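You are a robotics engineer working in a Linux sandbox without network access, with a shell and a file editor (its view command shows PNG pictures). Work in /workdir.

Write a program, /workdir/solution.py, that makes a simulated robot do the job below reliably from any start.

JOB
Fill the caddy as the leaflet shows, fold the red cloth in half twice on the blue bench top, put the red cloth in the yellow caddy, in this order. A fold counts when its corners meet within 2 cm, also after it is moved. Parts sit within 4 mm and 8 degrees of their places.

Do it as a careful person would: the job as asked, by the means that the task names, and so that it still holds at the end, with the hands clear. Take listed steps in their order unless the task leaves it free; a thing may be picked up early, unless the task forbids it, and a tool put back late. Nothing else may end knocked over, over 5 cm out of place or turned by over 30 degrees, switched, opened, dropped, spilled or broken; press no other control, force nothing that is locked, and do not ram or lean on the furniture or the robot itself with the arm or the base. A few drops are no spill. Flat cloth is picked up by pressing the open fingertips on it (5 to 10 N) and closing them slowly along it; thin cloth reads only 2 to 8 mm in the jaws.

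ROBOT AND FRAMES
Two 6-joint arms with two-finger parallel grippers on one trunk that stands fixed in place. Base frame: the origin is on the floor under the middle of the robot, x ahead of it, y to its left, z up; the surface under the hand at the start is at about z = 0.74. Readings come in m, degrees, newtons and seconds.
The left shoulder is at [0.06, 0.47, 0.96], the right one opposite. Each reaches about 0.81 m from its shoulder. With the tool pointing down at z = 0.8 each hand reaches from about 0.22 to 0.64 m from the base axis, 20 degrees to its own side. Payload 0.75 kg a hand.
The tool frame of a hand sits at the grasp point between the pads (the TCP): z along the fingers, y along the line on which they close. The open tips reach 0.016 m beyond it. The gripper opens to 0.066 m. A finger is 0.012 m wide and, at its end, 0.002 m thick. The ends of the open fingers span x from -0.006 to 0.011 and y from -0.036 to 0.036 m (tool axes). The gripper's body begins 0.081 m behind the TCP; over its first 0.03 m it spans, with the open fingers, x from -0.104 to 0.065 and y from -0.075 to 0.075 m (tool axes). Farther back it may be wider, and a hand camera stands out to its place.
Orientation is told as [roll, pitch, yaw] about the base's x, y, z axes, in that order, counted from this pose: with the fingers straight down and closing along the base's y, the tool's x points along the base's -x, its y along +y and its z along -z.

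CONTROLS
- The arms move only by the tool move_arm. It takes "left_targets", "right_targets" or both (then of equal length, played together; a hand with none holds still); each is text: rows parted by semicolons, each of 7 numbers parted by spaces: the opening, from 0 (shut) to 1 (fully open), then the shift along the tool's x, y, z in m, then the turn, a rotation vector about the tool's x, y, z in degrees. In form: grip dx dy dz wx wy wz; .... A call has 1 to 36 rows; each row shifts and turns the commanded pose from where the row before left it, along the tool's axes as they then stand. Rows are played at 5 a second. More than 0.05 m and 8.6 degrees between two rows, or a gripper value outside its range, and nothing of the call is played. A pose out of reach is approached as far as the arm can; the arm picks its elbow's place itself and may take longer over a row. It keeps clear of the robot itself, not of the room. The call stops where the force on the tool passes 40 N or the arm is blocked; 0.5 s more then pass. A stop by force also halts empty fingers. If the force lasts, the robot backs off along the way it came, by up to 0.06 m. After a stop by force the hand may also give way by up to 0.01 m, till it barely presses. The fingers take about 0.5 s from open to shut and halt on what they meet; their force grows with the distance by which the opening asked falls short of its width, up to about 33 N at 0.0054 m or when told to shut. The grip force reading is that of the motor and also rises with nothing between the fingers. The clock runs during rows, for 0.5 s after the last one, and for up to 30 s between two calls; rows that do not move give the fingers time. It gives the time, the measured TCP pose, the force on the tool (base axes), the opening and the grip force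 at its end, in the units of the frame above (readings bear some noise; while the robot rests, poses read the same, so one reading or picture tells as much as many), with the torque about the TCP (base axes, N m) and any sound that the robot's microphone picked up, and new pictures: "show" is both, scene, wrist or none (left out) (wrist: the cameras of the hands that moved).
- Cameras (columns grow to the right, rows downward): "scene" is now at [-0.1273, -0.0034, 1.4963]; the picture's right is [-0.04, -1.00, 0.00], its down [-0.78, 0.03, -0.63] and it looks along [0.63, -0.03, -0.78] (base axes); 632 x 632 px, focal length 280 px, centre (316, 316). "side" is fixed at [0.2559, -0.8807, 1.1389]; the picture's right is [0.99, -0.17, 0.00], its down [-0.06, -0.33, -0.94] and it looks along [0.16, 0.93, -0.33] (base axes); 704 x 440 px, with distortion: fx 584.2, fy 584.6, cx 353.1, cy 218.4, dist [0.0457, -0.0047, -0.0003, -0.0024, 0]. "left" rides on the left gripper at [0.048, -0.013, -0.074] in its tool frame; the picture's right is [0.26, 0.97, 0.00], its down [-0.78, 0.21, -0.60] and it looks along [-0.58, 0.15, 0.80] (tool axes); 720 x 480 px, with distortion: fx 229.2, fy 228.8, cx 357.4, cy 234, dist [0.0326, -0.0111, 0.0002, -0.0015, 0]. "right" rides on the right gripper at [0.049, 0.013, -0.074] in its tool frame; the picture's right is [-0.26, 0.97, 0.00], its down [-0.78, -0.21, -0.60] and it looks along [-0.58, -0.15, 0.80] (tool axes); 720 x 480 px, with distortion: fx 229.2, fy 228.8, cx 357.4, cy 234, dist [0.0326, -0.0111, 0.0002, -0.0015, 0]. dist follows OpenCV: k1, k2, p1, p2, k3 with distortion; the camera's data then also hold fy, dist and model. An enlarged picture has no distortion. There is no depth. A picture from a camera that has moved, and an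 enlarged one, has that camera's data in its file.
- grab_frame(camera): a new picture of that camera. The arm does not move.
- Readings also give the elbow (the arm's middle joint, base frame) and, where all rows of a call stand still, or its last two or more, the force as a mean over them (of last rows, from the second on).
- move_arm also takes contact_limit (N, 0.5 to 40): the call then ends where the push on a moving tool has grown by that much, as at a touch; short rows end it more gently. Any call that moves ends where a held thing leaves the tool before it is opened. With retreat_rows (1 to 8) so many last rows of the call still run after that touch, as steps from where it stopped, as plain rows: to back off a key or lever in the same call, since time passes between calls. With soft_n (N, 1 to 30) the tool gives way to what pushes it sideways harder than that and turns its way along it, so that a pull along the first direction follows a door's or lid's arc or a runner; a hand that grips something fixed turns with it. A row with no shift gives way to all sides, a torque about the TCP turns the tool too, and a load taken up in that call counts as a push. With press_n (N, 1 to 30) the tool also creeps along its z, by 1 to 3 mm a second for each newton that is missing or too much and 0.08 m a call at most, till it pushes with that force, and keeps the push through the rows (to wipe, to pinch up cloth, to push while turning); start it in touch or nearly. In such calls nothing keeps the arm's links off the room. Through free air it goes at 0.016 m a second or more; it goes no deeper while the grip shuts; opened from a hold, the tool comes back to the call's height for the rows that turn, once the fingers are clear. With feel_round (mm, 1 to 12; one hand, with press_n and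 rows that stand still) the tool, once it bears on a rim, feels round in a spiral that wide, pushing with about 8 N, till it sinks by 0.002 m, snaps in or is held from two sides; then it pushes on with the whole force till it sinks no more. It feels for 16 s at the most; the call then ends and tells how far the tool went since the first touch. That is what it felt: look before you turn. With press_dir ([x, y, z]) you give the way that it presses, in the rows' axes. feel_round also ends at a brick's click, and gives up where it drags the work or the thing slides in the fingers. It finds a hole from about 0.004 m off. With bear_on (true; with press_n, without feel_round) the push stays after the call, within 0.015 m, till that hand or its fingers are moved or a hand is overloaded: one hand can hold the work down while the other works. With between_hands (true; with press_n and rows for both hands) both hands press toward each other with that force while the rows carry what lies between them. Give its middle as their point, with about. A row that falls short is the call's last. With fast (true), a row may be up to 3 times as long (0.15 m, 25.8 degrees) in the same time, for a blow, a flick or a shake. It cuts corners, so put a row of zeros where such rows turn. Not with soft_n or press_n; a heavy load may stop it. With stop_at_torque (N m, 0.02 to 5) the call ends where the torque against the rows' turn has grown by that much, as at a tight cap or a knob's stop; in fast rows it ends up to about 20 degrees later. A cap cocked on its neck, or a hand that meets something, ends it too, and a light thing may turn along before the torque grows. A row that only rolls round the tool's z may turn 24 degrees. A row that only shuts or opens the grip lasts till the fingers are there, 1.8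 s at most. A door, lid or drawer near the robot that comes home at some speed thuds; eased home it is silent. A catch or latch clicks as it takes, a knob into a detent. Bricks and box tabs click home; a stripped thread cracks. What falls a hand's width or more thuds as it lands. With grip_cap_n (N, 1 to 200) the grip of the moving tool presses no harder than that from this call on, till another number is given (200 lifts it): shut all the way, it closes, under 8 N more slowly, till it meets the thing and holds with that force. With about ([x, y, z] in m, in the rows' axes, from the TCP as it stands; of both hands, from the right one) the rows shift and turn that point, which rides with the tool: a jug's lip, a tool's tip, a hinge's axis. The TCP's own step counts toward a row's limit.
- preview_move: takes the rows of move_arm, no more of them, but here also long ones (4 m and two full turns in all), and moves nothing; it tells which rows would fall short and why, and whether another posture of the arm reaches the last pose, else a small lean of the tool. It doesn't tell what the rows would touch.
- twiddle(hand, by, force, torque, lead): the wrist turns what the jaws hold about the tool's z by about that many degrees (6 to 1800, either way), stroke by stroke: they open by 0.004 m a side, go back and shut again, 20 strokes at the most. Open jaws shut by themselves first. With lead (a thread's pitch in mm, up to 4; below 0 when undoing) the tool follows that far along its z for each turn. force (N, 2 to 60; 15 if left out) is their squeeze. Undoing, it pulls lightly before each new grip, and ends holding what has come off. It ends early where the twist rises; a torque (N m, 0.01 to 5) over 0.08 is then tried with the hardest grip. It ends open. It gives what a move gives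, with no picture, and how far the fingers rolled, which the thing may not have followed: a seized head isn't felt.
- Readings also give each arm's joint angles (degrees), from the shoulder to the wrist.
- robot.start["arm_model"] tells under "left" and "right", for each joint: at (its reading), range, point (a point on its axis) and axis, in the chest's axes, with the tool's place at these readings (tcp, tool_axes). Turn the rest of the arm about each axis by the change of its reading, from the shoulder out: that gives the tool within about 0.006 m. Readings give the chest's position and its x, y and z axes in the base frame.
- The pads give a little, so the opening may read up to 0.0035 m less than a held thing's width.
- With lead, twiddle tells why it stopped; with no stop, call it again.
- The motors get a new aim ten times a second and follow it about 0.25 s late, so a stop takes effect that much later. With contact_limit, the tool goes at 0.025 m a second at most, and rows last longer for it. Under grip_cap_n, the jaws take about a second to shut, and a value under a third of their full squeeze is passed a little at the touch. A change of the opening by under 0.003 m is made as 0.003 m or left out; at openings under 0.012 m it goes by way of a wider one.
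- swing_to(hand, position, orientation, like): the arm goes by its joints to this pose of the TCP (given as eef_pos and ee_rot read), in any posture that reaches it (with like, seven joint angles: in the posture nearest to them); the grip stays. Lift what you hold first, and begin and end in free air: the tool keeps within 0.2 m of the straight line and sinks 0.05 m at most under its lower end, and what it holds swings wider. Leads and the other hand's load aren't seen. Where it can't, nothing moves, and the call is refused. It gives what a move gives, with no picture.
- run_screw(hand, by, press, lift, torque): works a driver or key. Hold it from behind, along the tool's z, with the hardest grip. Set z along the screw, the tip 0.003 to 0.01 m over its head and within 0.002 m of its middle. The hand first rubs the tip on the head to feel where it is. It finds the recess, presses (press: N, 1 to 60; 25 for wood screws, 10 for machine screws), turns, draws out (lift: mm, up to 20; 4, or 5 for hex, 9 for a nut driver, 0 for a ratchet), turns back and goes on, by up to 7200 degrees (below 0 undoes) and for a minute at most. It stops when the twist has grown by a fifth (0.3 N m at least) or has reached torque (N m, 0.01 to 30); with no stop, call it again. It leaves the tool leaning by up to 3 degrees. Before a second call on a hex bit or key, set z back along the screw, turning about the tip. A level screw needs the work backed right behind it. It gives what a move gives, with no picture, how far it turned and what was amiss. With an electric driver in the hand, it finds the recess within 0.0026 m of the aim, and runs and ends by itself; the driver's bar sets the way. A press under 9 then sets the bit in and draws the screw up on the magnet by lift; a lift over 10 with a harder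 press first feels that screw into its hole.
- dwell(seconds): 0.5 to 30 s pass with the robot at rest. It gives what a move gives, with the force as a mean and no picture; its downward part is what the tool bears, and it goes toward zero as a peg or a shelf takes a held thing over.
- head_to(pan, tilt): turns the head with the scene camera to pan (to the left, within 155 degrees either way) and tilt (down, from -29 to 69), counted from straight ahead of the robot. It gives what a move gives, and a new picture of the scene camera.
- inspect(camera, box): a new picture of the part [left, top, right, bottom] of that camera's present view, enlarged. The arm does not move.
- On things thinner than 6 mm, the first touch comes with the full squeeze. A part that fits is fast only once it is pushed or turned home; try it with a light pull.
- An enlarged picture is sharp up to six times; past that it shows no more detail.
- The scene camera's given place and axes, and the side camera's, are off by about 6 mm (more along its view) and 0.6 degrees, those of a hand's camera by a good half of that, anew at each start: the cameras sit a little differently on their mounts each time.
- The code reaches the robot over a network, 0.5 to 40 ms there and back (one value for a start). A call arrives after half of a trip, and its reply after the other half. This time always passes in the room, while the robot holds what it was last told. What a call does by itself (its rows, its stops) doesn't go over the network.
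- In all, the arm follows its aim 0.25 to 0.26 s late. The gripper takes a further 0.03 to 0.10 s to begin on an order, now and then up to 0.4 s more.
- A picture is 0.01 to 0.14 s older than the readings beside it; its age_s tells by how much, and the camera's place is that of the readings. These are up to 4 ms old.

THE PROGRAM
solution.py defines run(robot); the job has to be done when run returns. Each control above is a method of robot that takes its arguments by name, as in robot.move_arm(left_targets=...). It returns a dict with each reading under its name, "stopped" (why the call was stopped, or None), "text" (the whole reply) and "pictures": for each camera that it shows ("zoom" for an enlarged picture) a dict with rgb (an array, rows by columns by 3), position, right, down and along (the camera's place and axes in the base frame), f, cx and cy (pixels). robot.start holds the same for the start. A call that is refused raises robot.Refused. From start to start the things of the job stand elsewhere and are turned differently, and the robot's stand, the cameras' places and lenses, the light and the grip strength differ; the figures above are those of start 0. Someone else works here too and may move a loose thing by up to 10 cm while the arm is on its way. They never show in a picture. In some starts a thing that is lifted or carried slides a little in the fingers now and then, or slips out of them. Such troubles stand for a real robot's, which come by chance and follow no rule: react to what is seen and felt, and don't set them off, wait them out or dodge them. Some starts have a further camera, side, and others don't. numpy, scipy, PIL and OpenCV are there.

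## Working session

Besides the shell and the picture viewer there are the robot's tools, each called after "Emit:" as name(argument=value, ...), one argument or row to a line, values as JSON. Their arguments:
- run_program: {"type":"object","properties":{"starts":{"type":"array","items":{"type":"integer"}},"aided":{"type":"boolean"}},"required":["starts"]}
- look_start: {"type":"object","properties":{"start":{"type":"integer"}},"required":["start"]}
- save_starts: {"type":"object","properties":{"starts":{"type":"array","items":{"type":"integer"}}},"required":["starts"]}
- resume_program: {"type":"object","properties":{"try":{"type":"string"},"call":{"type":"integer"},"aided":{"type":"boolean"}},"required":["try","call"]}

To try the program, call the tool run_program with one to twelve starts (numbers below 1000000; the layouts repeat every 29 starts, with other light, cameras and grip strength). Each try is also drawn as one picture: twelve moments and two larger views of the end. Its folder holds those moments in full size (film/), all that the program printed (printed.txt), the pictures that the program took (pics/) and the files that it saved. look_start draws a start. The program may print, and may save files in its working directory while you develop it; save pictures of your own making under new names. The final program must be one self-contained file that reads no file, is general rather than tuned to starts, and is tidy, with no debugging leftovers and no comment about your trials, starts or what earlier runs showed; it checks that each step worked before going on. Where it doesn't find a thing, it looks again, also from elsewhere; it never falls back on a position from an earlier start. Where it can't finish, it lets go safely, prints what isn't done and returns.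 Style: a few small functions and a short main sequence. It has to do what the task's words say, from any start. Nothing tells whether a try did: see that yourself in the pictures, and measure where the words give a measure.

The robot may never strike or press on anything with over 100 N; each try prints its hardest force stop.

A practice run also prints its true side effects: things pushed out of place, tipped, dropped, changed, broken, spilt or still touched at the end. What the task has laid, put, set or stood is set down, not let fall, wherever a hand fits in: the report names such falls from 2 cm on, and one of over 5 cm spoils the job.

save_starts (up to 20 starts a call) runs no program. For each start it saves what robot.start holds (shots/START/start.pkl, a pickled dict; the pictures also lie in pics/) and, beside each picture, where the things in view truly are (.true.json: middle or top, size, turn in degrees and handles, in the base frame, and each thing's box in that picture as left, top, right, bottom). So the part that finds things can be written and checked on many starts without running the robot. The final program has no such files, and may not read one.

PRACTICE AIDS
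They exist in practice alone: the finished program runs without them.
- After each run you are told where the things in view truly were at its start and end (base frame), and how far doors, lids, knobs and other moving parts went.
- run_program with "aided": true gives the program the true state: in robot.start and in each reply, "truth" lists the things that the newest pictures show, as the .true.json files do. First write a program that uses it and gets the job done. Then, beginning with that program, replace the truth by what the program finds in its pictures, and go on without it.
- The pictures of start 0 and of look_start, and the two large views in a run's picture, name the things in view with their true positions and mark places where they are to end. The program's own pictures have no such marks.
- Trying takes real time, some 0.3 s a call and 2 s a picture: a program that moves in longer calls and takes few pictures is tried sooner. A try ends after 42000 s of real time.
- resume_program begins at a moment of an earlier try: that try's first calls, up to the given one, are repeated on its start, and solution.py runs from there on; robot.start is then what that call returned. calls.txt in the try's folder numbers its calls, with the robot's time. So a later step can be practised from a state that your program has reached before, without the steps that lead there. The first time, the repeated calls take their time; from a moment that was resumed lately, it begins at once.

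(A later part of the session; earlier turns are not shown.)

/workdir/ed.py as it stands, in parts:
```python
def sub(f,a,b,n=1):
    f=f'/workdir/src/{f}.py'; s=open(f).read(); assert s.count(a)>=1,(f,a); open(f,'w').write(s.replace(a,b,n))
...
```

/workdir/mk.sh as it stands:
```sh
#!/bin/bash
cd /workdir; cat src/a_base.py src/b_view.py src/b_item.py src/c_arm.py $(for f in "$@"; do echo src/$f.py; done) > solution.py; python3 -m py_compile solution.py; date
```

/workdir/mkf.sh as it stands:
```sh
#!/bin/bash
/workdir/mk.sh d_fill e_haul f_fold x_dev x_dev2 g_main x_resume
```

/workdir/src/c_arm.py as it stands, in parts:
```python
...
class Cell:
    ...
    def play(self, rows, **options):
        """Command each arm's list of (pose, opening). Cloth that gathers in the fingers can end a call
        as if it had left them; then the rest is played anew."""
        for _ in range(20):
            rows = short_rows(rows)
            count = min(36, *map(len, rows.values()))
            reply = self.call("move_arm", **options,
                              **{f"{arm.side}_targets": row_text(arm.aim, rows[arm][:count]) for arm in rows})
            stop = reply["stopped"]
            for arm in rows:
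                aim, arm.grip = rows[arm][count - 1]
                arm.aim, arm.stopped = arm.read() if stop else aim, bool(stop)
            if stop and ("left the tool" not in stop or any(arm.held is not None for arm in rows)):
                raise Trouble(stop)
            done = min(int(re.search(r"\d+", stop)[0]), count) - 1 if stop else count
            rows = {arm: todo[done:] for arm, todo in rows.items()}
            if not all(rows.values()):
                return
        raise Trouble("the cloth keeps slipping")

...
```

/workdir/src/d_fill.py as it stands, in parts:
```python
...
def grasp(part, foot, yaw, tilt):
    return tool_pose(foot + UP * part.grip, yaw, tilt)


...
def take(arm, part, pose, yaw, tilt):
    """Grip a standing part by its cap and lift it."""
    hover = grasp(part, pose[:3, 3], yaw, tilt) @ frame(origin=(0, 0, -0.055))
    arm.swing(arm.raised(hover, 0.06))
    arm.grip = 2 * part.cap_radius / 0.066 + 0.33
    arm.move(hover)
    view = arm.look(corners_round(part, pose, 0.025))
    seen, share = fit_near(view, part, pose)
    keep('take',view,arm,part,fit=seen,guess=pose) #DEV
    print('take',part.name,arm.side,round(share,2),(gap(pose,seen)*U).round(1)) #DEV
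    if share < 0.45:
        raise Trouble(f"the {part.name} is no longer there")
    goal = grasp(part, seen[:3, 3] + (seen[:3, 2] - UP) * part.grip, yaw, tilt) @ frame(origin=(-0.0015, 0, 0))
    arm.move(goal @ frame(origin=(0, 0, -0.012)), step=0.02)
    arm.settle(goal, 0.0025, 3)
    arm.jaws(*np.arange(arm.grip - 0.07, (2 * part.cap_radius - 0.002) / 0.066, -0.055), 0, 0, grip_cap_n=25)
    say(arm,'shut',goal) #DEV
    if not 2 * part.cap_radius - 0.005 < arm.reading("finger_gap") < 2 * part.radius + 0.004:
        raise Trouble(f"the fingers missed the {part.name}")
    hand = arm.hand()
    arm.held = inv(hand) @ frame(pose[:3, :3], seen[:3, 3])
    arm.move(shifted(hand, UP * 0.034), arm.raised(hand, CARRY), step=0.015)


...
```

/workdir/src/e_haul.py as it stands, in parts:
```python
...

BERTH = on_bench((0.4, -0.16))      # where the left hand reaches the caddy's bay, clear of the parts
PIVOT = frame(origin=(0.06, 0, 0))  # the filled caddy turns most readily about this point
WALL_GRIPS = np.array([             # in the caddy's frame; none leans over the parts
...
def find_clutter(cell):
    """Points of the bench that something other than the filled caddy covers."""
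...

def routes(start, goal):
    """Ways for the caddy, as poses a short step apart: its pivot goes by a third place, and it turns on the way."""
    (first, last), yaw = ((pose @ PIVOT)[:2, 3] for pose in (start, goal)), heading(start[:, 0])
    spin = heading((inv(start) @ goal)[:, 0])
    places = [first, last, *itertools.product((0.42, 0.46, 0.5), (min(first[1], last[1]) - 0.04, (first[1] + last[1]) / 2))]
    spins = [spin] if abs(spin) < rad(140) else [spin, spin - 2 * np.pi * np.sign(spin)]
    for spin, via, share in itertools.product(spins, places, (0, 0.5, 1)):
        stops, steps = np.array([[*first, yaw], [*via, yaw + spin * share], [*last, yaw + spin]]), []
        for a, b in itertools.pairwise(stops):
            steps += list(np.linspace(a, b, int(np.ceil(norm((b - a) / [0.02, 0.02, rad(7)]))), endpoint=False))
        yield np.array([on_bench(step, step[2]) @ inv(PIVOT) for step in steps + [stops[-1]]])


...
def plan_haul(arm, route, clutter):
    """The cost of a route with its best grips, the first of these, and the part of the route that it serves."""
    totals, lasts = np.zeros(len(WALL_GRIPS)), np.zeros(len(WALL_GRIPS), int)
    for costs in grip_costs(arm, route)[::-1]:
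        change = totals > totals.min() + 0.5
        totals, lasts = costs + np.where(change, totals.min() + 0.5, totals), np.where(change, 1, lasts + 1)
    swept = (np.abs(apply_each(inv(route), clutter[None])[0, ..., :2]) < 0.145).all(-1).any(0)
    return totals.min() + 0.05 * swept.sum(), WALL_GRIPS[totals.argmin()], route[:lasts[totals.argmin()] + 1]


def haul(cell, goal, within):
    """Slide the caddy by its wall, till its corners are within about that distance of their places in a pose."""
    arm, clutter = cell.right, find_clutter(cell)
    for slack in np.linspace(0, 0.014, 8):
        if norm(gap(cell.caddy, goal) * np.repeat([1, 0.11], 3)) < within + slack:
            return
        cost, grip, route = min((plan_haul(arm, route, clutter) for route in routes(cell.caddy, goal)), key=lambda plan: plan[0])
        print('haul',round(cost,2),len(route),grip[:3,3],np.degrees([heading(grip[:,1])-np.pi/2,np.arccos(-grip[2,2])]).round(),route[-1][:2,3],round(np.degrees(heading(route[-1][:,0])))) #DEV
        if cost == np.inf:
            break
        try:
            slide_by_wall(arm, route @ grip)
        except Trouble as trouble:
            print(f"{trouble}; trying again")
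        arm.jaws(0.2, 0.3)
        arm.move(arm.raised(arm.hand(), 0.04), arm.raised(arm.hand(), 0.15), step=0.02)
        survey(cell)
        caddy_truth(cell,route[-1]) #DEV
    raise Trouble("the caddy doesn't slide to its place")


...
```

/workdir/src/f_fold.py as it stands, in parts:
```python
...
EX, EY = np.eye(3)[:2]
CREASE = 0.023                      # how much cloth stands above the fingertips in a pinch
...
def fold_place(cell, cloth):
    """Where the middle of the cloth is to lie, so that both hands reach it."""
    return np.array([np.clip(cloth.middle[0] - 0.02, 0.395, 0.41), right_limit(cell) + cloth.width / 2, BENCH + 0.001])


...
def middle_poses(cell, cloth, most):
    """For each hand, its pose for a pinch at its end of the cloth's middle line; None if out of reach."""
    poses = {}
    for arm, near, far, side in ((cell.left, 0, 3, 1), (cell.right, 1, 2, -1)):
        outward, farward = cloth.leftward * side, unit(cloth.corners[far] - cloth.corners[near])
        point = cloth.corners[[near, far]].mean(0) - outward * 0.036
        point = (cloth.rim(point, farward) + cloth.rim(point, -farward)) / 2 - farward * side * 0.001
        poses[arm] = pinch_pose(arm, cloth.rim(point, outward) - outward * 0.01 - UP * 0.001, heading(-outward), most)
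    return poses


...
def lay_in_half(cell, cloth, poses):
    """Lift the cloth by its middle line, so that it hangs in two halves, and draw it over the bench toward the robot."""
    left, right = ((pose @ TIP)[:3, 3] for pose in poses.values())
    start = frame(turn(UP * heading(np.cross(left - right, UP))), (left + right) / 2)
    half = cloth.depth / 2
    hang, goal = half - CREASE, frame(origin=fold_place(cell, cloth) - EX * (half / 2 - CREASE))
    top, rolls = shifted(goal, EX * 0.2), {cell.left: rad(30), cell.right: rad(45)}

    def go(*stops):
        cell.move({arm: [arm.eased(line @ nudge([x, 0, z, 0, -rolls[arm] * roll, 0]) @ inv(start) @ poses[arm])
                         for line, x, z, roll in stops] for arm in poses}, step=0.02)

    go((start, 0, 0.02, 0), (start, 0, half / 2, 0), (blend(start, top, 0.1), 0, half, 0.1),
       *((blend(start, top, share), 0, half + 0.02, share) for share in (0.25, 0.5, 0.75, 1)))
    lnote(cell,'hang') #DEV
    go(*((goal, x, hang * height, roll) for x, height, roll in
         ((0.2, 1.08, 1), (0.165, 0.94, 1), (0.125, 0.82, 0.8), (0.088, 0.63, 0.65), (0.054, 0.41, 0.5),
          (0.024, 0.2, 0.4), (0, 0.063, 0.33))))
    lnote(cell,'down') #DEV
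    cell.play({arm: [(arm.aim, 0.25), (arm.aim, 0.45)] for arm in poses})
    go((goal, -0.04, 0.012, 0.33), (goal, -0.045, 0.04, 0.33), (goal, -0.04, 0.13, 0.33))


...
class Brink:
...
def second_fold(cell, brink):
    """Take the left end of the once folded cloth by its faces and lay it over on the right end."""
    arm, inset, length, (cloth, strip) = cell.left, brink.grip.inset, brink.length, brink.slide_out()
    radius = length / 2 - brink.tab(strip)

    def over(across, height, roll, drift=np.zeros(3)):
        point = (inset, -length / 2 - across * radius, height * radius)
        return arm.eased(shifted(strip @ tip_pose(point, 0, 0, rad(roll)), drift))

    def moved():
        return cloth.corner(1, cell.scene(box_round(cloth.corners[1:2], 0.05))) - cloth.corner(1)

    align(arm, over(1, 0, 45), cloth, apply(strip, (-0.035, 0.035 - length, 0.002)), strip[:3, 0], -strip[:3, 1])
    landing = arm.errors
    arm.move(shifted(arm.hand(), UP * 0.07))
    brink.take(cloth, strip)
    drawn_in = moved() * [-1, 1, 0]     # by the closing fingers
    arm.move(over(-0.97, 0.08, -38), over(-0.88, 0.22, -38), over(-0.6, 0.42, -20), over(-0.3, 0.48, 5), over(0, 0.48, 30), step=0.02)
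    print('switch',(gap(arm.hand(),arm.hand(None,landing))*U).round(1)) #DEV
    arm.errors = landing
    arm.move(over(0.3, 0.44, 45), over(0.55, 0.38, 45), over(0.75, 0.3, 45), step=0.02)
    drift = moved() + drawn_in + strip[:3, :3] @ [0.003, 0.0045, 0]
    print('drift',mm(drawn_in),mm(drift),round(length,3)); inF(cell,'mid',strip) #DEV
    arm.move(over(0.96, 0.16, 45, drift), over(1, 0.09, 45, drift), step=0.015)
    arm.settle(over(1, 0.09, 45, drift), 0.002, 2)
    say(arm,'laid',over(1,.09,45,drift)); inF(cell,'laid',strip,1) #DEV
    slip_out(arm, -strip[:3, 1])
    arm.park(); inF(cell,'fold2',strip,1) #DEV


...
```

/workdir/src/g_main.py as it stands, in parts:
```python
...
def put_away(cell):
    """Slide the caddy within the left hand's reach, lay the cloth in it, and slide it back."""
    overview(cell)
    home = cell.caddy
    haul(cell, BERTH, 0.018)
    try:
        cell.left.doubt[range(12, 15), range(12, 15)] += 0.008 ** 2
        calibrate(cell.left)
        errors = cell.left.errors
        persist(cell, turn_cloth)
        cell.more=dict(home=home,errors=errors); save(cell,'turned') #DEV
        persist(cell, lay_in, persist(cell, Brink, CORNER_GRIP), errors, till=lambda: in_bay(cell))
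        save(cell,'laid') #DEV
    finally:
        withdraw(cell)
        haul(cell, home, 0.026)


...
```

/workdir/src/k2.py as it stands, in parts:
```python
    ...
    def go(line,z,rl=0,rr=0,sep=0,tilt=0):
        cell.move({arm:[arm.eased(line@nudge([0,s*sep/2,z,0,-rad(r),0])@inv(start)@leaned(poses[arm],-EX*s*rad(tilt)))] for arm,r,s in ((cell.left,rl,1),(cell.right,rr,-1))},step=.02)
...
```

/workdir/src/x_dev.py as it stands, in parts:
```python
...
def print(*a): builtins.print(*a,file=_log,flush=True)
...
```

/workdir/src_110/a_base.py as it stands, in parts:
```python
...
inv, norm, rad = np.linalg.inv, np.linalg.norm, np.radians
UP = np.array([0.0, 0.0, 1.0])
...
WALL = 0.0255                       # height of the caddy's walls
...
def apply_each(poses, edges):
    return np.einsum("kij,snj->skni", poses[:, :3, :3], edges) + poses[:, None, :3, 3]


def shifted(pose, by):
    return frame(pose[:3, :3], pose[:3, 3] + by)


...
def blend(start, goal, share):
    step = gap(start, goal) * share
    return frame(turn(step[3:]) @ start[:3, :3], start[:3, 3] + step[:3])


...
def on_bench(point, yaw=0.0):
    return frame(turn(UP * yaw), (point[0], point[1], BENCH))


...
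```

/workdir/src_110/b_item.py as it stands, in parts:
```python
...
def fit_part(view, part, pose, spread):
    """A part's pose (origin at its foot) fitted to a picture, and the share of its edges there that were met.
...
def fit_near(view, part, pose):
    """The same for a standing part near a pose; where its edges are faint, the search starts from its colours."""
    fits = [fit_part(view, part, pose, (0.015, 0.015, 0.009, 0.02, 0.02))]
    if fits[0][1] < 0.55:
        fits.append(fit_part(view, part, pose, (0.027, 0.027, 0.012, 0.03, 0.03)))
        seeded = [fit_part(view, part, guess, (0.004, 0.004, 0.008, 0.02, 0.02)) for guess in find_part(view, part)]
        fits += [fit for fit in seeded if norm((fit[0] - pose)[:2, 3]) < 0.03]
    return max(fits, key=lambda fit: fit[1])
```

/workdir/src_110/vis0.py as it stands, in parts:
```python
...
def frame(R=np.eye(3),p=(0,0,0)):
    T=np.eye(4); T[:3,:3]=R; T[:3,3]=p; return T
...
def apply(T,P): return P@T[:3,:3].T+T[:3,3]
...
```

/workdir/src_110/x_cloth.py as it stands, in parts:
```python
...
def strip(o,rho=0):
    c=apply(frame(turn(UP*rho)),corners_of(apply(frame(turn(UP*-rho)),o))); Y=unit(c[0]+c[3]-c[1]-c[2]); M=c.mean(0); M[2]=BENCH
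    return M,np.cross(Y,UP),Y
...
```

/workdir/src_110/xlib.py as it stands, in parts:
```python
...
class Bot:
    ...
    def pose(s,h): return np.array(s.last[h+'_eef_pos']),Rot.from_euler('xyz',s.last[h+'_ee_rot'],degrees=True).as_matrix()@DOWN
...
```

```bash
cd /workdir && cp -r src src_116 && export PYTHONPATH=/workdir && cat ed.py && python3 - <<'E'
from ed import *
sub('b_item','''        fits.append(fit_part(view, part, pose, (0.027, 0.027, 0.012, 0.03, 0.03)))
''','''        fits += [fit_part(view, part, pose, spread)
                 for spread in ((0.027, 0.027, 0.012, 0.03, 0.03), (0.012, 0.012, 0.009, 0.13, 0.13))]
''')
sub('d_fill','''    goal = grasp(part, seen[:3, 3] + (seen[:3, 2] - UP) * part.grip, yaw, tilt) @ frame(origin=(-0.0015, 0, 0))
''','''    foot = apply(seen, UP * part.grip) - UP * part.grip
    goal = grasp(part, foot, yaw, tilt) @ frame(origin=(-0.0015, 0, 0))
''')
sub('d_fill','arm.held = inv(hand) @ frame(pose[:3, :3], seen[:3, 3])','arm.held = inv(hand) @ frame(origin=foot)')
sub('c_arm','''            stop = reply["stopped"]
''','''            stop = reply["stopped"]
            if any(float(miss) > 0.005 for miss in re.findall(r"short by ([\\d.]+) m", reply["text"])):
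                stop = "a hand has fallen short of its aim"
''')
sub('e_haul','''BERTH = on_bench((0.4, -0.16))      # where the left hand reaches the caddy's bay, clear of the parts
''','''BERTHS = [on_bench(point) for point in ((0.385, -0.125), (0.37, -0.13), (0.35, -0.135))]   # the left hand reaches the bay there
''')
sub('e_haul','''def routes(start, goal):''','''def swept(route, clutter):
    """How many points of the clutter the caddy meets in these poses."""
    return (np.abs(apply_each(inv(route), clutter[None])[0, ..., :2]) < 0.145).all(-1).any(0).sum()


def routes(start, goal):''')
sub('e_haul','''    swept = (np.abs(apply_each(inv(route), clutter[None])[0, ..., :2]) < 0.145).all(-1).any(0)
    return totals.min() + 0.05 * swept.sum(), WALL''','''    return totals.min() + 0.05 * swept(route, clutter), WALL''')
sub('e_haul','''def haul(cell, goal, within):
    """Slide the caddy by its wall, till its corners are within about that distance of their places in a pose."""
    arm, clutter = cell.right, find_clutter(cell)
''','''def haul(cell, goals, within):
    """Slide the caddy by its wall to the clearest of some poses, till its corners are about that near their places."""
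    arm, clutter = cell.right, find_clutter(cell)
    goal = min(goals, key=lambda goal: swept(goal[None], clutter))
    print('goal',goal[:2,3],[swept(g[None],clutter) for g in goals]) #DEV
''')
sub('g_main','haul(cell, BERTH, 0.018)','haul(cell, BERTHS, 0.018)')
sub('g_main','haul(cell, home, 0.026)','haul(cell, [home], 0.026)')
sub('f_fold','''    drift = moved() + drawn_in + strip[:3, :3] @ [0.003, 0.0045, 0]
''','''    drift = moved() + drawn_in * (norm(drawn_in) > 0.004) + strip[:3, :3] @ [0.003, 0.0015, 0]
''')
sub('f_fold',' - farward * side * 0.001','')
sub('f_fold','''    hang, goal = half - CREASE, frame(origin=fold_place(cell, cloth) - EX * (half / 2 - CREASE))
    top, rolls = shifted(goal, EX * 0.2), {cell.left: rad(30), cell.right: rad(45)}
''','''    hang, goal = half - CREASE, frame(origin=(0.335, *fold_place(cell, cloth)[1:]))
    rolls = {cell.left: rad(30), cell.right: rad(45)}
''')
sub('f_fold','''    go((start, 0, 0.02, 0), (start, 0, half / 2, 0), (blend(start, top, 0.1), 0, half, 0.1),
       *((blend(start, top, share), 0, half + 0.02, share) for share in (0.25, 0.5, 0.75, 1)))
''','''    for height in (0.02, half / 2, half + 0.02):
        go((start, 0, height, 0))
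    for x, roll in ((0.085, 0), (0.145, 0.55), (0.2, 1)):
        go((goal, x, half + 0.02, roll))
''')
E
grep -n "BERTH" src/*.py | grep -v "^src/[e-z][0-9]"; cat st.py | head -30; python3 sm.py 115
```

```text
def sub(f,a,b,n=1):
    f=f'/workdir/src/{f}.py'; s=open(f).read(); assert s.count(a)>=1,(f,a); open(f,'w').write(s.replace(a,b,n))
def cut(f,a,b,new):
    f=f'/workdir/src/{f}.py'; s=open(f).read(); i=s.index(a); j=s.index(b,i+1) if b else len(s); open(f,'w').write(s[:i]+new+s[j:])
src/e_haul.py:3:BERTHS = [on_bench(point) for point in ((0.385, -0.125), (0.37, -0.13), (0.35, -0.135))]   # the left hand reaches the bay there
src/g_main.py:62:    haul(cell, BERTHS, 0.018)
import glob,re,sys,numpy as np
# corners relative to FR, in the packet's frame (u: toward the open end, v: toward the open long side), through the stages
for d in sorted(sum((glob.glob(f'runs/{p}_start*') for p in sys.argv[1:]),[]),key=lambda d:(d[:8],int(d.split('start')[1]))):
    L=open(d+'/log.txt').read().split('\n'); out=[]; last=None; yaw=0; prev=None
    def show(tag,l,ang):
        m=re.search(r'(\[.*?\]) rel (\[\[.*?\]\]) S (\d+)',l); c=np.r_[[[0,0,0]],eval(m[2])].astype(float); c-=c[2]
        u=np.array([np.cos(ang),np.sin(ang),0]); v=np.array([-u[1],u[0],0])
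        return f"{tag}{m[3]}:"+' '.join(f"{c[i]@u:.0f},{c[i]@v:.0f}" for i in (1,0,3))
    ang=0
    for i,l in enumerate(L):
        if l.startswith('C '): last=l
        if l.startswith('  seen'): ang=np.radians(float(l.split()[-1]))
        if l.startswith('caddy '): yaw=np.radians(float(re.search(r'\] (\S+) off',l)[1]))
        if l.startswith('SAVE fold '): out.append(show('f',last,ang-np.pi/2))
        if l.startswith('brink') and out: out.append(show('| t',last,ang+np.pi/2))
        if l.startswith('C in'): out.append(show('| i',last,yaw+np.pi/2))
        if l.startswith('C bay') and 'SAVE put_away' in ''.join(L[:i]): out.append(show('| e',last,yaw+np.pi/2))
    print(d[5:].replace('_start',':'),*out)
147 L2 %re+ FILL@295 {322.9 stopped in row 10 (left hand): the} Q1/0 f1:14/10 d[4,4] f2:15 2h turn:14 hang:16 laid:16 in:14 bay:14 1h bay:14 The job is done.
150 L5 %bl+ %re+ %sp+ FILL@324 {347.7 stopped in row 2 (left hand): the } Q15/11 {391.6 stopped in row 10 (left hand): the} Q9/8 f1:14/11 d[3,8] f2:18 2h turn:17 hang:15 laid:15 in:18 bay:18 2h bay:18 The job is done.
152 L7 {143.6 stopped in row 5 (right hand): the} <ped in row 5 (right hand): the held thing left> %ma- %ma- FILL@358 {380.7 stopped in row 10 (right hand): th} Q-4/1 f1:15/15 d[0,5] f2:17 1h turn:17 hang:16 laid:16 in:17 bay:17 2h bay:17 The job is done.
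157 L12 %th- %th- %th- FILL@405 {430.1 stopped in row 10 (right hand): th} Q-5/-4 f1:26/19 d[-7,-1] f2:27 1h turn:42 hang:38 <left hand can't reach [ 0.43 -0.23  0.98]> {676.2 stopped in row 8 (left hand): the } bay:105 <fingers haven't got all the layers of the clot> bay:149 <fingers haven't got all the layers of the clot> bay:157 1h Stopped, because the step 'lay in' doesn't work
159 L14 %bl+ %sp+ ~ma3 FILL@328 {351.4 stopped in row 10 (right hand): th} Q-5/-3 f1:18/19 d[5,14] f2:31 1h turn:30 hang:29 laid:28 in:30 bay:30 1h bay:31 The job is done.
160 L15 %th+ ~ma1 FILL@344 {369.2 stopped in row 10 (left hand): the} Q-12/-7 f1:14/10 d[4,7] f2:16 1h turn:16 hang:14 laid:14 in:14 bay:14 1h bay:16 The job is done.
161 L16 FILL@292 {318.5 stopped in row 10 (left hand): the} Q1/4 f1:12/13 d[5,3] f2:12 2h turn:12 hang:13 laid:13 in:55 bay:55 2h bay:51 The job is done.
162 L17 %sp- ~th1 ~ma0 FILL@390 {426.9 stopped in row 6 (left hand): the } {430.5 stopped in row 2 (left hand): the } Q0/1 f1:14/15 d[0,9] f2:20 2h turn:20 hang:19 laid:18 in:22 bay:22 2h bay:22 The job is done.
163 L18 %re+ ~th2 ~ma2 FILL@361 {401.6 stopped in row 10 (right hand): th} Q4/0 f1:10/8 d[5,0] f2:12 2h turn:12 hang:15 laid:14 in:11 bay:11 2h bay:12 The job is done.
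169 L24 ~th1 ~ma1 FILL@365 {388.1 stopped in row 10 (right hand): th} Q-13/1 f1:12/11 d[0,5] f2:14 2h turn:13 hang:11 laid:12 in:13 bay:13 1h bay:13 The job is done.
170 L25 ~th2 ~ma2 FILL@355 {379.1 stopped in row 10 (right hand): th} Q2/1 f1:15/12 d[-6,-1] f2:16 2h turn:17 hang:15 laid:15 in:11 bay:11 1h bay:11 The job is done.
172 L27 %bl+ %sp- ~th0 <marker is no longer there> <marker is no longer there> <marker is no longer there> <marker is no longer there> <marker is no longer there> <marker is no longer there> <marker is no longer there> Stopped, because the marker isn't in its hole
```

```bash
cd /workdir && ./mkf.sh
```

```text
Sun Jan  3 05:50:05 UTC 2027
```

Emit:
run_program(
  starts=[172,157,161,159,162,176,177,179,180,182,187,196],
  aided=true,
)

```text
start 172: the program ran to its end; ended at 626 s after 546 calls; force stops 0; side effects: none; picture: runs/117_start172/film.png
truly, at the start (base frame, m): red capped bottle middle [0.286, -0.228, 0.782], turned -8.0 degrees; green capped bottle middle [0.275, -0.078, 0.782], turned -94.0 degrees; blue capped bottle middle [0.281, -0.354, 0.782], turned 61.0 degrees; purple capped bottle middle [0.536, -0.022, 0.782], turned -164.0 degrees; small spirit bottle middle [0.361, -0.014, 0.785], turned -85.0 degrees; thermometer case middle [0.612, 0.018, 0.807], turned -93.0 degrees; black labelling marker middle [0.615, 0.066, 0.807], turned -93.0 degrees; red cloth middle [0.413, 0.227, 0.741], its own corners [[0.25, 0.419, 0.741], [0.268, 0.037, 0.742], [0.566, 0.041, 0.741], [0.549, 0.423, 0.741]], 100% lying open; blue bench top top [0.56, 0.105, 0.74], turned -90.0 degrees; yellow caddy top [0.515, -0.244, 0.745], turned 166.0 degrees; yellow caddy middle [0.488, -0.237, 0.757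], turned 166.0 degrees; pen stand middle [0.613, 0.042, 0.755], turned -93.0 degrees
truly, at the end (base frame, m): red capped bottle middle [0.438, -0.091, 0.787], turned -11.0 degrees; green capped bottle middle [0.42, -0.135, 0.787], turned -113.0 degrees; blue capped bottle middle [0.401, -0.178, 0.787], turned 57.0 degrees; purple capped bottle middle [0.384, -0.221, 0.787], turned 170.0 degrees; small spirit bottle middle [0.371, -0.256, 0.789], turned -146.0 degrees; thermometer case middle [0.376, -0.292, 0.807], turned -122.0 degrees; black labelling marker middle [0.344, -0.279, 0.808], turned -145.0 degrees; red cloth middle [0.38, 0.472, 0.747], its own corners [[0.439, 0.375, 0.745], [0.437, 0.38, 0.741], [0.441, 0.369, 0.742], [0.444, 0.383, 0.745]], 27% lying open; blue bench top top [0.56, 0.105, 0.74], turned -90.0 degrees; yellow caddy top [0.52, -0.23, 0.745], turned 159.0 degrees; blue cool pack middle [0.31, -0.905, 0.748], turned -6.0 degrees

start 157: the program ran to its end; ended at 599 s after 522 calls; force stops 0; side effects: none; picture: runs/117_start157/film.png
truly, at the start (base frame, m): red capped bottle middle [0.269, -0.446, 0.782], turned -63.0 degrees; green capped bottle middle [0.274, -0.356, 0.782], turned -107.0 degrees; blue capped bottle middle [0.263, -0.554, 0.782], turned -49.0 degrees; purple capped bottle middle [0.42, -0.227, 0.782], turned 9.0 degrees; small spirit bottle middle [0.35, -0.222, 0.785], turned 122.0 degrees; thermometer case middle [0.643, -0.229, 0.807], turned -94.0 degrees; black labelling marker middle [0.646, -0.181, 0.807], turned -94.0 degrees; red cloth middle [0.415, 0.072, 0.741], its own corners [[0.259, 0.269, 0.741], [0.263, -0.113, 0.742], [0.562, -0.119, 0.741], [0.558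, 0.263, 0.741]], 100% lying open; blue bench top top [0.56, -0.095, 0.74], turned -90.0 degrees; yellow caddy top [0.467, -0.477, 0.745], turned 75.0 degrees; yellow caddy middle [0.474, -0.45, 0.757], turned 75.0 degrees; leaflet middle [0.682, 0.089, 0.873], turned -89.0 degrees; pen stand middle [0.645, -0.205, 0.755], turned -94.0 degrees
truly, at the end (base frame, m): red capped bottle middle [0.603, -0.399, 0.787], turned -48.0 degrees; green capped bottle middle [0.558, -0.384, 0.787], turned -88.0 degrees; blue capped bottle middle [0.514, -0.368, 0.787], turned 16.0 degrees; purple capped bottle middle [0.47, -0.353, 0.787], turned 2.0 degrees; small spirit bottle middle [0.434, -0.342, 0.789], turned 99.0 degrees; thermometer case middle [0.4, -0.349, 0.807], turned -96.0 degrees; black labelling marker middle [0.412, -0.316, 0.807], turned -105.0 degrees; red cloth middle [0.474, -0.49, 0.753], its own corners [[0.371, -0.537, 0.751], [0.383, -0.548, 0.746], [0.371, -0.539, 0.748], [0.38, -0.541, 0.75]], 27% lying open; blue bench top top [0.56, -0.095, 0.74], turned -90.0 degrees; yellow caddy top [0.468, -0.488, 0.745], turned 72.0 degrees; yellow caddy middle [0.477, -0.462, 0.757], turned 72.0 degrees

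start 161: the program ran to its end; ended at 732 s after 635 calls; force stops 0; side effects: none; picture: runs/117_start161/film.png
truly, at the start (base frame, m): red capped bottle middle [0.245, -0.377, 0.782], turned -179.0 degrees; green capped bottle middle [0.29, -0.186, 0.782], turned -55.0 degrees; blue capped bottle middle [0.268, -0.467, 0.782], turned 67.0 degrees; purple capped bottle middle [0.285, -0.256, 0.782], turned -70.0 degrees; small spirit bottle middle [0.296, -0.33, 0.785], turned 51.0 degrees; thermometer case middle [0.594, -0.124, 0.807], turned -88.0 degrees; black labelling marker middle [0.593, -0.076, 0.807], turned -88.0 degrees; red cloth middle [0.383, 0.118, 0.741], its own corners [[0.239, 0.324, 0.741], [0.221, -0.058, 0.742], [0.518, -0.081, 0.741], [0.537, 0.3, 0.741]], 100% lying open; blue bench top top [0.56, 0.005, 0.74], turned -90.0 degrees; yellow caddy top [0.521, -0.32, 0.745], turned -121.0 degrees; yellow caddy middle [0.507, -0.344, 0.757], turned -121.0 degrees; pen stand middle [0.593, -0.1, 0.755], turned -88.0 degrees; leaflet middle [0.765, 0.106, 0.873], turned -94.0 degrees
truly, at the end (base frame, m): red capped bottle middle [0.376, -0.381, 0.787], turned 171.0 degrees; green capped bottle middle [0.417, -0.404, 0.787], turned -93.0 degrees; blue capped bottle middle [0.459, -0.427, 0.787], turned 74.0 degrees; purple capped bottle middle [0.499, -0.45, 0.787], turned -110.0 degrees; small spirit bottle middle [0.531, -0.468, 0.789], turned 52.0 degrees; thermometer case middle [0.566, -0.468, 0.807], turned -157.0 degrees; black labelling marker middle [0.549, -0.498, 0.808], turned -131.0 degrees; red cloth middle [0.518, -0.319, 0.752], its own corners [[0.614, -0.29, 0.752], [0.622, -0.276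, 0.746], [0.634, -0.282, 0.746], [0.616, -0.287, 0.75]], 29% lying open; blue bench top top [0.56, 0.005, 0.74], turned -90.0 degrees; yellow caddy top [0.526, -0.317, 0.745], turned -120.0 degrees

start 159: the program ran to its end; ended at 536 s after 474 calls; force stops 0; side effects: none; picture: runs/117_start159/film.png
truly, at the start (base frame, m): red capped bottle middle [0.285, -0.339, 0.782], turned -99.0 degrees; green capped bottle middle [0.22, -0.378, 0.782], turned 176.0 degrees; blue capped bottle middle [0.285, -0.238, 0.782], turned -159.0 degrees; purple capped bottle middle [0.408, -0.484, 0.782], turned 85.0 degrees; small spirit bottle middle [0.252, -0.16, 0.785], turned 67.0 degrees; thermometer case middle [0.606, -0.09, 0.807], turned -92.0 degrees; black labelling marker middle [0.608, -0.042, 0.807], turned -92.0 degrees; red cloth middle [0.387, 0.146, 0.741], its own corners [[0.242, 0.352, 0.741], [0.225, -0.031, 0.742], [0.523, -0.053, 0.741], [0.54, 0.328, 0.741]], 100% lying open; blue bench top top [0.56, 0.005, 0.74], turned -90.0 degrees; yellow caddy top [0.455, -0.272, 0.745], turned -90.0 degrees; yellow caddy middle [0.455, -0.3, 0.757], turned -90.0 degrees; pen stand middle [0.607, -0.066, 0.755], turned -92.0 degrees; leaflet middle [0.76, 0.035, 0.873], turned -87.0 degrees
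truly, at the end (base frame, m): red capped bottle middle [0.357, -0.405, 0.787], turned -115.0 degrees; green capped bottle middle [0.405, -0.405, 0.787], turned 147.0 degrees; blue capped bottle middle [0.45, -0.404, 0.787], turned 155.0 degrees; purple capped bottle middle [0.497, -0.403, 0.787], turned 89.0 degrees; small spirit bottle middle [0.534, -0.403, 0.789], turned -30.0 degrees; thermometer case middle [0.564, -0.384, 0.807], turned -137.0 degrees; black labelling marker middle [0.564, -0.419, 0.808], turned -89.0 degrees; red cloth middle [0.377, 0.367, 0.747], its own corners [[0.44, 0.272, 0.752], [0.438, 0.281, 0.741], [0.441, 0.269, 0.743], [0.446, 0.277, 0.745]], 27% lying open; blue bench top top [0.56, 0.005, 0.74], turned -90.0 degrees; yellow caddy top [0.454, -0.275, 0.745], turned -89.0 degrees

start 162: the program ran to its end; ended at 883 s after 751 calls; force stops 1, the hardest at 49 N; side effects: none; picture: runs/117_start162/film.png
truly, at the start (base frame, m): red capped bottle middle [0.284, -0.278, 0.782], turned 172.0 degrees; green capped bottle middle [0.231, 0.011, 0.782], turned -156.0 degrees; blue capped bottle middle [0.329, -0.41, 0.782], turned 44.0 degrees; purple capped bottle middle [0.265, -0.171, 0.782], turned 130.0 degrees; small spirit bottle middle [0.48, -0.023, 0.785], turned 166.0 degrees; thermometer case middle [0.608, 0.017, 0.807], turned -90.0 degrees; black labelling marker middle [0.608, 0.065, 0.807], turned -90.0 degrees; red cloth middle [0.415, 0.232, 0.741], its own corners [[0.245, 0.417, 0.741], [0.277, 0.036, 0.742], [0.576, 0.052, 0.741], [0.544, 0.433, 0.741]], 100% lying open; blue bench top top [0.56, 0.105, 0.74], turned -90.0 degrees; yellow caddy top [0.455, -0.172, 0.745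], turned -90.0 degrees; yellow caddy middle [0.455, -0.2, 0.757], turned -90.0 degrees; pen stand middle [0.608, 0.041, 0.755], turned -90.0 degrees
truly, at the end (base frame, m): red capped bottle middle [0.375, -0.301, 0.787], turned 169.0 degrees; green capped bottle middle [0.422, -0.296, 0.787], turned 171.0 degrees; blue capped bottle middle [0.468, -0.291, 0.787], turned 61.0 degrees; purple capped bottle middle [0.515, -0.286, 0.787], turned 108.0 degrees; small spirit bottle middle [0.552, -0.281, 0.789], turned -167.0 degrees; thermometer case middle [0.58, -0.26, 0.807], turned -137.0 degrees; black labelling marker middle [0.583, -0.295, 0.808], turned -116.0 degrees; red cloth middle [0.458, -0.167, 0.754], its own corners [[0.526, -0.082, 0.751], [0.525, -0.082, 0.746], [0.535, -0.081, 0.747], [0.522, -0.085, 0.749]], 27% lying open; blue bench top top [0.56, 0.105, 0.74], turned -90.0 degrees; yellow caddy top [0.459, -0.163, 0.745], turned -84.0 degrees; blue cool pack middle [0.31, -0.905, 0.748], turned -6.0 degrees

start 176: the program ran to its end; ended at 661 s after 542 calls; force stops 0; side effects: none; picture: runs/117_start176/film.png
truly, at the start (base frame, m): red capped bottle middle [0.282, -0.304, 0.782], turned -56.0 degrees; green capped bottle middle [0.397, -0.052, 0.782], turned 5.0 degrees; blue capped bottle middle [0.316, -0.368, 0.782], turned 23.0 degrees; purple capped bottle middle [0.464, -0.014, 0.782], turned 4.0 degrees; small spirit bottle middle [0.246, -0.028, 0.785], turned -48.0 degrees; thermometer case middle [0.563, -0.085, 0.807], turned -83.0 degrees; black labelling marker middle [0.558, -0.037, 0.807], turned -83.0 degrees; red cloth middle [0.399, 0.239, 0.741], its own corners [[0.241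, 0.434, 0.741], [0.25, 0.052, 0.742], [0.549, 0.05, 0.741], [0.539, 0.432, 0.741]], 100% lying open; blue bench top top [0.56, 0.105, 0.74], turned -90.0 degrees; yellow caddy top [0.516, -0.311, 0.745], turned 104.0 degrees; yellow caddy middle [0.509, -0.284, 0.757], turned 104.0 degrees; pen stand middle [0.561, -0.061, 0.755], turned -83.0 degrees
truly, at the end (base frame, m): red capped bottle middle [0.597, -0.17, 0.787], turned -78.0 degrees; green capped bottle middle [0.55, -0.179, 0.787], turned 27.0 degrees; blue capped bottle middle [0.504, -0.185, 0.787], turned 78.0 degrees; purple capped bottle middle [0.457, -0.195, 0.787], turned -7.0 degrees; small spirit bottle middle [0.42, -0.202, 0.789], turned -77.0 degrees; thermometer case middle [0.394, -0.225, 0.807], turned -88.0 degrees; black labelling marker middle [0.388, -0.19, 0.808], turned -91.0 degrees; red cloth middle [0.523, -0.297, 0.756], its own corners [[0.46, -0.384, 0.751], [0.47, -0.386, 0.746], [0.457, -0.387, 0.746], [0.464, -0.382, 0.749]], 24% lying open; blue bench top top [0.56, 0.105, 0.74], turned -90.0 degrees; yellow caddy top [0.522, -0.313, 0.745], turned 100.0 degrees; blue cool pack middle [0.31, -0.905, 0.748], turned -6.0 degrees

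start 177: the program ran to its end; ended at 783 s after 640 calls; force stops 0; side effects: none; picture: runs/117_start177/film.png
truly, at the start (base frame, m): red capped bottle middle [0.372, -0.017, 0.782], turned 168.0 degrees; green capped bottle middle [0.303, -0.345, 0.782], turned -119.0 degrees; blue capped bottle middle [0.289, -0.28, 0.782], turned -164.0 degrees; purple capped bottle middle [0.263, -0.203, 0.782], turned 40.0 degrees; small spirit bottle middle [0.327, -0.192, 0.785], turned 102.0 degrees; thermometer case middle [0.637, 0.043, 0.807], turned -56.0 degrees; black labelling marker middle [0.61, 0.083, 0.807], turned -56.0 degrees; red cloth middle [0.385, 0.236, 0.741], its own corners [[0.221, 0.427, 0.741], [0.241, 0.045, 0.742], [0.539, 0.051, 0.741], [0.52, 0.432, 0.741]], 100% lying open; blue bench top top [0.56, 0.105, 0.74], turned -90.0 degrees; yellow caddy top [0.55, -0.272, 0.745], turned 125.0 degrees; pen stand middle [0.624, 0.063, 0.755], turned -56.0 degrees; yellow caddy middle [0.534, -0.249, 0.757], turned 125.0 degrees; leaflet middle [0.785, 0.183, 0.873], turned -90.0 degrees
truly, at the end (base frame, m): red capped bottle middle [0.577, -0.107, 0.787], turned 73.0 degrees; green capped bottle middle [0.537, -0.132, 0.787], turned -175.0 degrees; blue capped bottle middle [0.497, -0.155, 0.787], turned 138.0 degrees; purple capped bottle middle [0.455, -0.179, 0.787], turned 24.0 degrees; small spirit bottle middle [0.423, -0.198, 0.789], turned 99.0 degrees; thermometer case middle [0.406, -0.23, 0.807], turned -93.0 degrees; black labelling marker middle [0.389, -0.199, 0.808], turned -94.0 degrees; red cloth middle [0.554, -0.274, 0.755], its own corners [[0.53, -0.383, 0.753], [0.541, -0.378, 0.746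], [0.53, -0.382, 0.746], [0.536, -0.377, 0.75]], 26% lying open; blue bench top top [0.56, 0.105, 0.74], turned -90.0 degrees; yellow caddy top [0.557, -0.268, 0.745], turned 121.0 degrees; blue cool pack middle [0.31, -0.905, 0.748], turned -6.0 degrees

start 179: the program ran to its end; ended at 802 s after 693 calls; force stops 0; side effects: none; picture: runs/117_start179/film.png
truly, at the start (base frame, m): red capped bottle middle [0.425, -0.064, 0.782], turned -15.0 degrees; green capped bottle middle [0.255, -0.274, 0.782], turned 129.0 degrees; blue capped bottle middle [0.324, -0.402, 0.782], turned 24.0 degrees; purple capped bottle middle [0.341, -0.031, 0.782], turned 10.0 degrees; small spirit bottle middle [0.258, -0.141, 0.785], turned -146.0 degrees; thermometer case middle [0.545, -0.059, 0.807], turned -55.0 degrees; black labelling marker middle [0.518, -0.02, 0.807], turned -55.0 degrees; red cloth middle [0.401, 0.272, 0.741], its own corners [[0.262, 0.482, 0.741], [0.234, 0.1, 0.742], [0.531, 0.069, 0.741], [0.559, 0.45, 0.741]], 100% lying open; blue bench top top [0.56, 0.105, 0.74], turned -90.0 degrees; yellow caddy top [0.507, -0.285, 0.745], turned 81.0 degrees; yellow caddy middle [0.511, -0.257, 0.757], turned 81.0 degrees; pen stand middle [0.531, -0.039, 0.755], turned -55.0 degrees
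truly, at the end (base frame, m): red capped bottle middle [0.635, -0.181, 0.787], turned -17.0 degrees; green capped bottle middle [0.589, -0.171, 0.787], turned 122.0 degrees; blue capped bottle middle [0.543, -0.162, 0.787], turned 71.0 degrees; purple capped bottle middle [0.496, -0.152, 0.787], turned -11.0 degrees; small spirit bottle middle [0.46, -0.145, 0.789], turned -166.0 degrees; thermometer case middle [0.428, -0.156, 0.807], turned -61.0 degrees; black labelling marker middle [0.435, -0.121, 0.808], turned -61.0 degrees; red cloth middle [0.509, -0.283, 0.751], its own corners [[0.421, -0.352, 0.752], [0.42, -0.348, 0.746], [0.41, -0.342, 0.747], [0.427, -0.35, 0.749]], 28% lying open; blue bench top top [0.56, 0.105, 0.74], turned -90.0 degrees; yellow caddy top [0.512, -0.286, 0.745], turned 79.0 degrees; blue cool pack middle [0.31, -0.905, 0.748], turned -6.0 degrees

start 180: the program ran to its end; ended at 409 s after 401 calls; force stops 0; side effects: none; picture: runs/117_start180/film.png
truly, at the start (base frame, m): red capped bottle middle [0.347, -0.332, 0.782], turned 48.0 degrees; green capped bottle middle [0.399, -0.254, 0.782], turned -22.0 degrees; blue capped bottle middle [0.354, -0.482, 0.782], turned -89.0 degrees; purple capped bottle middle [0.318, -0.593, 0.782], turned -29.0 degrees; small spirit bottle middle [0.311, -0.209, 0.785], turned -120.0 degrees; thermometer case middle [0.661, -0.174, 0.807], turned -106.0 degrees; black labelling marker middle [0.674, -0.128, 0.807], turned -106.0 degrees; red cloth middle [0.455, 0.02, 0.741], its own corners [[0.285, 0.205, 0.741], [0.318, -0.176, 0.742], [0.616, -0.159, 0.741], [0.583, 0.221, 0.741]], 100% lying open; blue bench top top [0.61, -0.095, 0.74], turned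 -90.0 degrees; yellow caddy top [0.574, -0.518, 0.745], turned 119.0 degrees; yellow caddy middle [0.56, -0.494, 0.757], turned 119.0 degrees; pen stand middle [0.667, -0.151, 0.755], turned -106.0 degrees
truly, at the end (base frame, m): red capped bottle middle [0.599, -0.358, 0.787], turned 21.0 degrees; green capped bottle middle [0.557, -0.381, 0.787], turned -63.0 degrees; blue capped bottle middle [0.516, -0.404, 0.787], turned -89.0 degrees; purple capped bottle middle [0.476, -0.427, 0.787], turned 1.0 degrees; small spirit bottle middle [0.443, -0.446, 0.789], turned -170.0 degrees; thermometer case middle [0.424, -0.474, 0.807], turned -88.0 degrees; black labelling marker middle [0.407, -0.443, 0.808], turned -136.0 degrees; red cloth middle [0.399, 0.205, 0.742], its own corners [[0.466, 0.406, 0.741], [0.468, 0.024, 0.741], [0.463, 0.01, 0.742], [0.469, 0.392, 0.743]], 54% lying open; blue bench top top [0.61, -0.095, 0.74], turned -90.0 degrees; yellow caddy top [0.574, -0.518, 0.745], turned 119.0 degrees; yellow caddy middle [0.56, -0.494, 0.757], turned 119.0 degrees

start 182: the program ran to its end; ended at 833 s after 699 calls; force stops 0; side effects: none; picture: runs/117_start182/film.png
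truly, at the start (base frame, m): red capped bottle middle [0.301, -0.214, 0.782], turned -134.0 degrees; green capped bottle middle [0.348, 0.022, 0.782], turned -23.0 degrees; blue capped bottle middle [0.331, -0.366, 0.782], turned 43.0 degrees; purple capped bottle middle [0.292, -0.295, 0.782], turned -166.0 degrees; small spirit bottle middle [0.321, -0.09, 0.785], turned 96.0 degrees; thermometer case middle [0.649, 0.074, 0.807], turned -92.0 degrees; black labelling marker middle [0.65, 0.122, 0.807], turned -92.0 degrees; red cloth middle [0.459, 0.298, 0.741], its own corners [[0.291, 0.485, 0.741], [0.32, 0.103, 0.742], [0.618, 0.117, 0.741], [0.589, 0.498, 0.741]], 100% lying open; blue bench top top [0.61, 0.155, 0.74], turned -90.0 degrees; yellow caddy top [0.575, -0.189, 0.745], turned -130.0 degrees; pen stand middle [0.65, 0.098, 0.755], turned -92.0 degrees; yellow caddy middle [0.557, -0.21, 0.757], turned -130.0 degrees
truly, at the end (base frame, m): red capped bottle middle [0.436, -0.229, 0.787], turned -156.0 degrees; green capped bottle middle [0.475, -0.254, 0.787], turned -41.0 degrees; blue capped bottle middle [0.515, -0.28, 0.787], turned 39.0 degrees; purple capped bottle middle [0.555, -0.305, 0.787], turned -173.0 degrees; small spirit bottle middle [0.586, -0.325, 0.789], turned 90.0 degrees; thermometer case middle [0.62, -0.327, 0.807], turned -103.0 degrees; black labelling marker middle [0.601, -0.357, 0.807], turned -157.0 degrees; red cloth middle [0.597, -0.172, 0.756], its own corners [[0.703, -0.142, 0.751], [0.698, -0.138, 0.746], [0.704, -0.145, 0.746], [0.695, -0.142, 0.75]], 26% lying open; blue bench top top [0.61, 0.155, 0.74], turned -90.0 degrees; yellow caddy top [0.589, -0.175, 0.745], turned -123.0 degrees; blue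 cool pack middle [0.36, -0.855, 0.748], turned -6.0 degrees

start 187: the program ran to its end; ended at 644 s after 514 calls; force stops 0; side effects: none; picture: runs/117_start187/film.png
truly, at the start (base frame, m): red capped bottle middle [0.283, -0.189, 0.782], turned -89.0 degrees; green capped bottle middle [0.312, -0.008, 0.782], turned -150.0 degrees; blue capped bottle middle [0.361, -0.354, 0.782], turned -113.0 degrees; purple capped bottle middle [0.32, -0.129, 0.782], turned 176.0 degrees; small spirit bottle middle [0.489, 0.02, 0.785], turned 104.0 degrees; thermometer case middle [0.65, 0.046, 0.807], turned -92.0 degrees; black labelling marker middle [0.651, 0.094, 0.807], turned -92.0 degrees; red cloth middle [0.447, 0.284, 0.741], its own corners [[0.285, 0.476, 0.741], [0.302, 0.094, 0.742], [0.6, 0.098, 0.741], [0.583, 0.479, 0.741]], 100% lying open; blue bench top top [0.61, 0.155, 0.74], turned -90.0 degrees; yellow caddy top [0.505, -0.122, 0.745], turned -90.0 degrees; yellow caddy middle [0.505, -0.15, 0.757], turned -90.0 degrees
truly, at the end (base frame, m): red capped bottle middle [0.417, -0.251, 0.787], turned -102.0 degrees; green capped bottle middle [0.464, -0.248, 0.787], turned -177.0 degrees; blue capped bottle middle [0.511, -0.246, 0.787], turned -100.0 degrees; purple capped bottle middle [0.558, -0.244, 0.787], turned 148.0 degrees; small spirit bottle middle [0.595, -0.242, 0.789], turned 115.0 degrees; thermometer case middle [0.623, -0.222, 0.807], turned -157.0 degrees; black labelling marker middle [0.626, -0.257, 0.808], turned -133.0 degrees; red cloth middle [0.383, 0.514, 0.746], its own corners [[0.447, 0.418, 0.747], [0.451, 0.43, 0.741], [0.447, 0.417, 0.742], [0.45, 0.427, 0.745]], 27%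 lying open; blue bench top top [0.61, 0.155, 0.74], turned -90.0 degrees; yellow caddy top [0.509, -0.118, 0.745], turned -87.0 degrees; blue cool pack middle [0.36, -0.855, 0.748], turned -6.0 degrees

start 196: the program ran to its end; ended at 171 s after 164 calls; force stops 0; side effects: none; picture: runs/117_start196/film.png
truly, at the start (base frame, m): red capped bottle middle [0.297, -0.306, 0.782], turned -107.0 degrees; green capped bottle middle [0.274, -0.135, 0.782], turned -90.0 degrees; blue capped bottle middle [0.319, -0.209, 0.782], turned -173.0 degrees; purple capped bottle middle [0.34, -0.522, 0.782], turned 178.0 degrees; small spirit bottle middle [0.29, -0.4, 0.785], turned 161.0 degrees; thermometer case middle [0.663, -0.127, 0.807], turned -81.0 degrees; black labelling marker middle [0.655, -0.08, 0.807], turned -81.0 degrees; red cloth middle [0.388, 0.114, 0.741], its own corners [[0.209, 0.29, 0.741], [0.261, -0.089, 0.742], [0.558, -0.057, 0.741], [0.506, 0.321, 0.741]], 100% lying open; blue bench top top [0.56, 0.005, 0.74], turned -90.0 degrees; yellow caddy top [0.554, -0.321, 0.745], turned 172.0 degrees; yellow caddy middle [0.526, -0.317, 0.757], turned 172.0 degrees; pen stand middle [0.659, -0.104, 0.755], turned -81.0 degrees; leaflet middle [0.727, 0.201, 0.873], turned -99.0 degrees
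truly, at the end (base frame, m): red capped bottle middle [0.334, -0.379, 0.758], turned -154.0 degrees; green capped bottle middle [0.434, -0.252, 0.787], turned -118.0 degrees; blue capped bottle middle [0.427, -0.298, 0.787], turned 171.0 degrees; purple capped bottle middle [0.42, -0.345, 0.787], turned -151.0 degrees; small spirit bottle middle [0.29, -0.4, 0.785], turned 161.0 degrees; thermometer case middle [0.663, -0.127, 0.807], turned -81.0 degrees; black labelling marker middle [0.655, -0.08, 0.807], turned -81.0 degrees; red cloth middle [0.388, 0.114, 0.741], its own corners [[0.209, 0.29, 0.741], [0.261, -0.089, 0.742], [0.558, -0.057, 0.741], [0.506, 0.321, 0.741]], 100% lying open; blue bench top top [0.56, 0.005, 0.74], turned -90.0 degrees; yellow caddy top [0.554, -0.321, 0.745], turned 172.0 degrees
```

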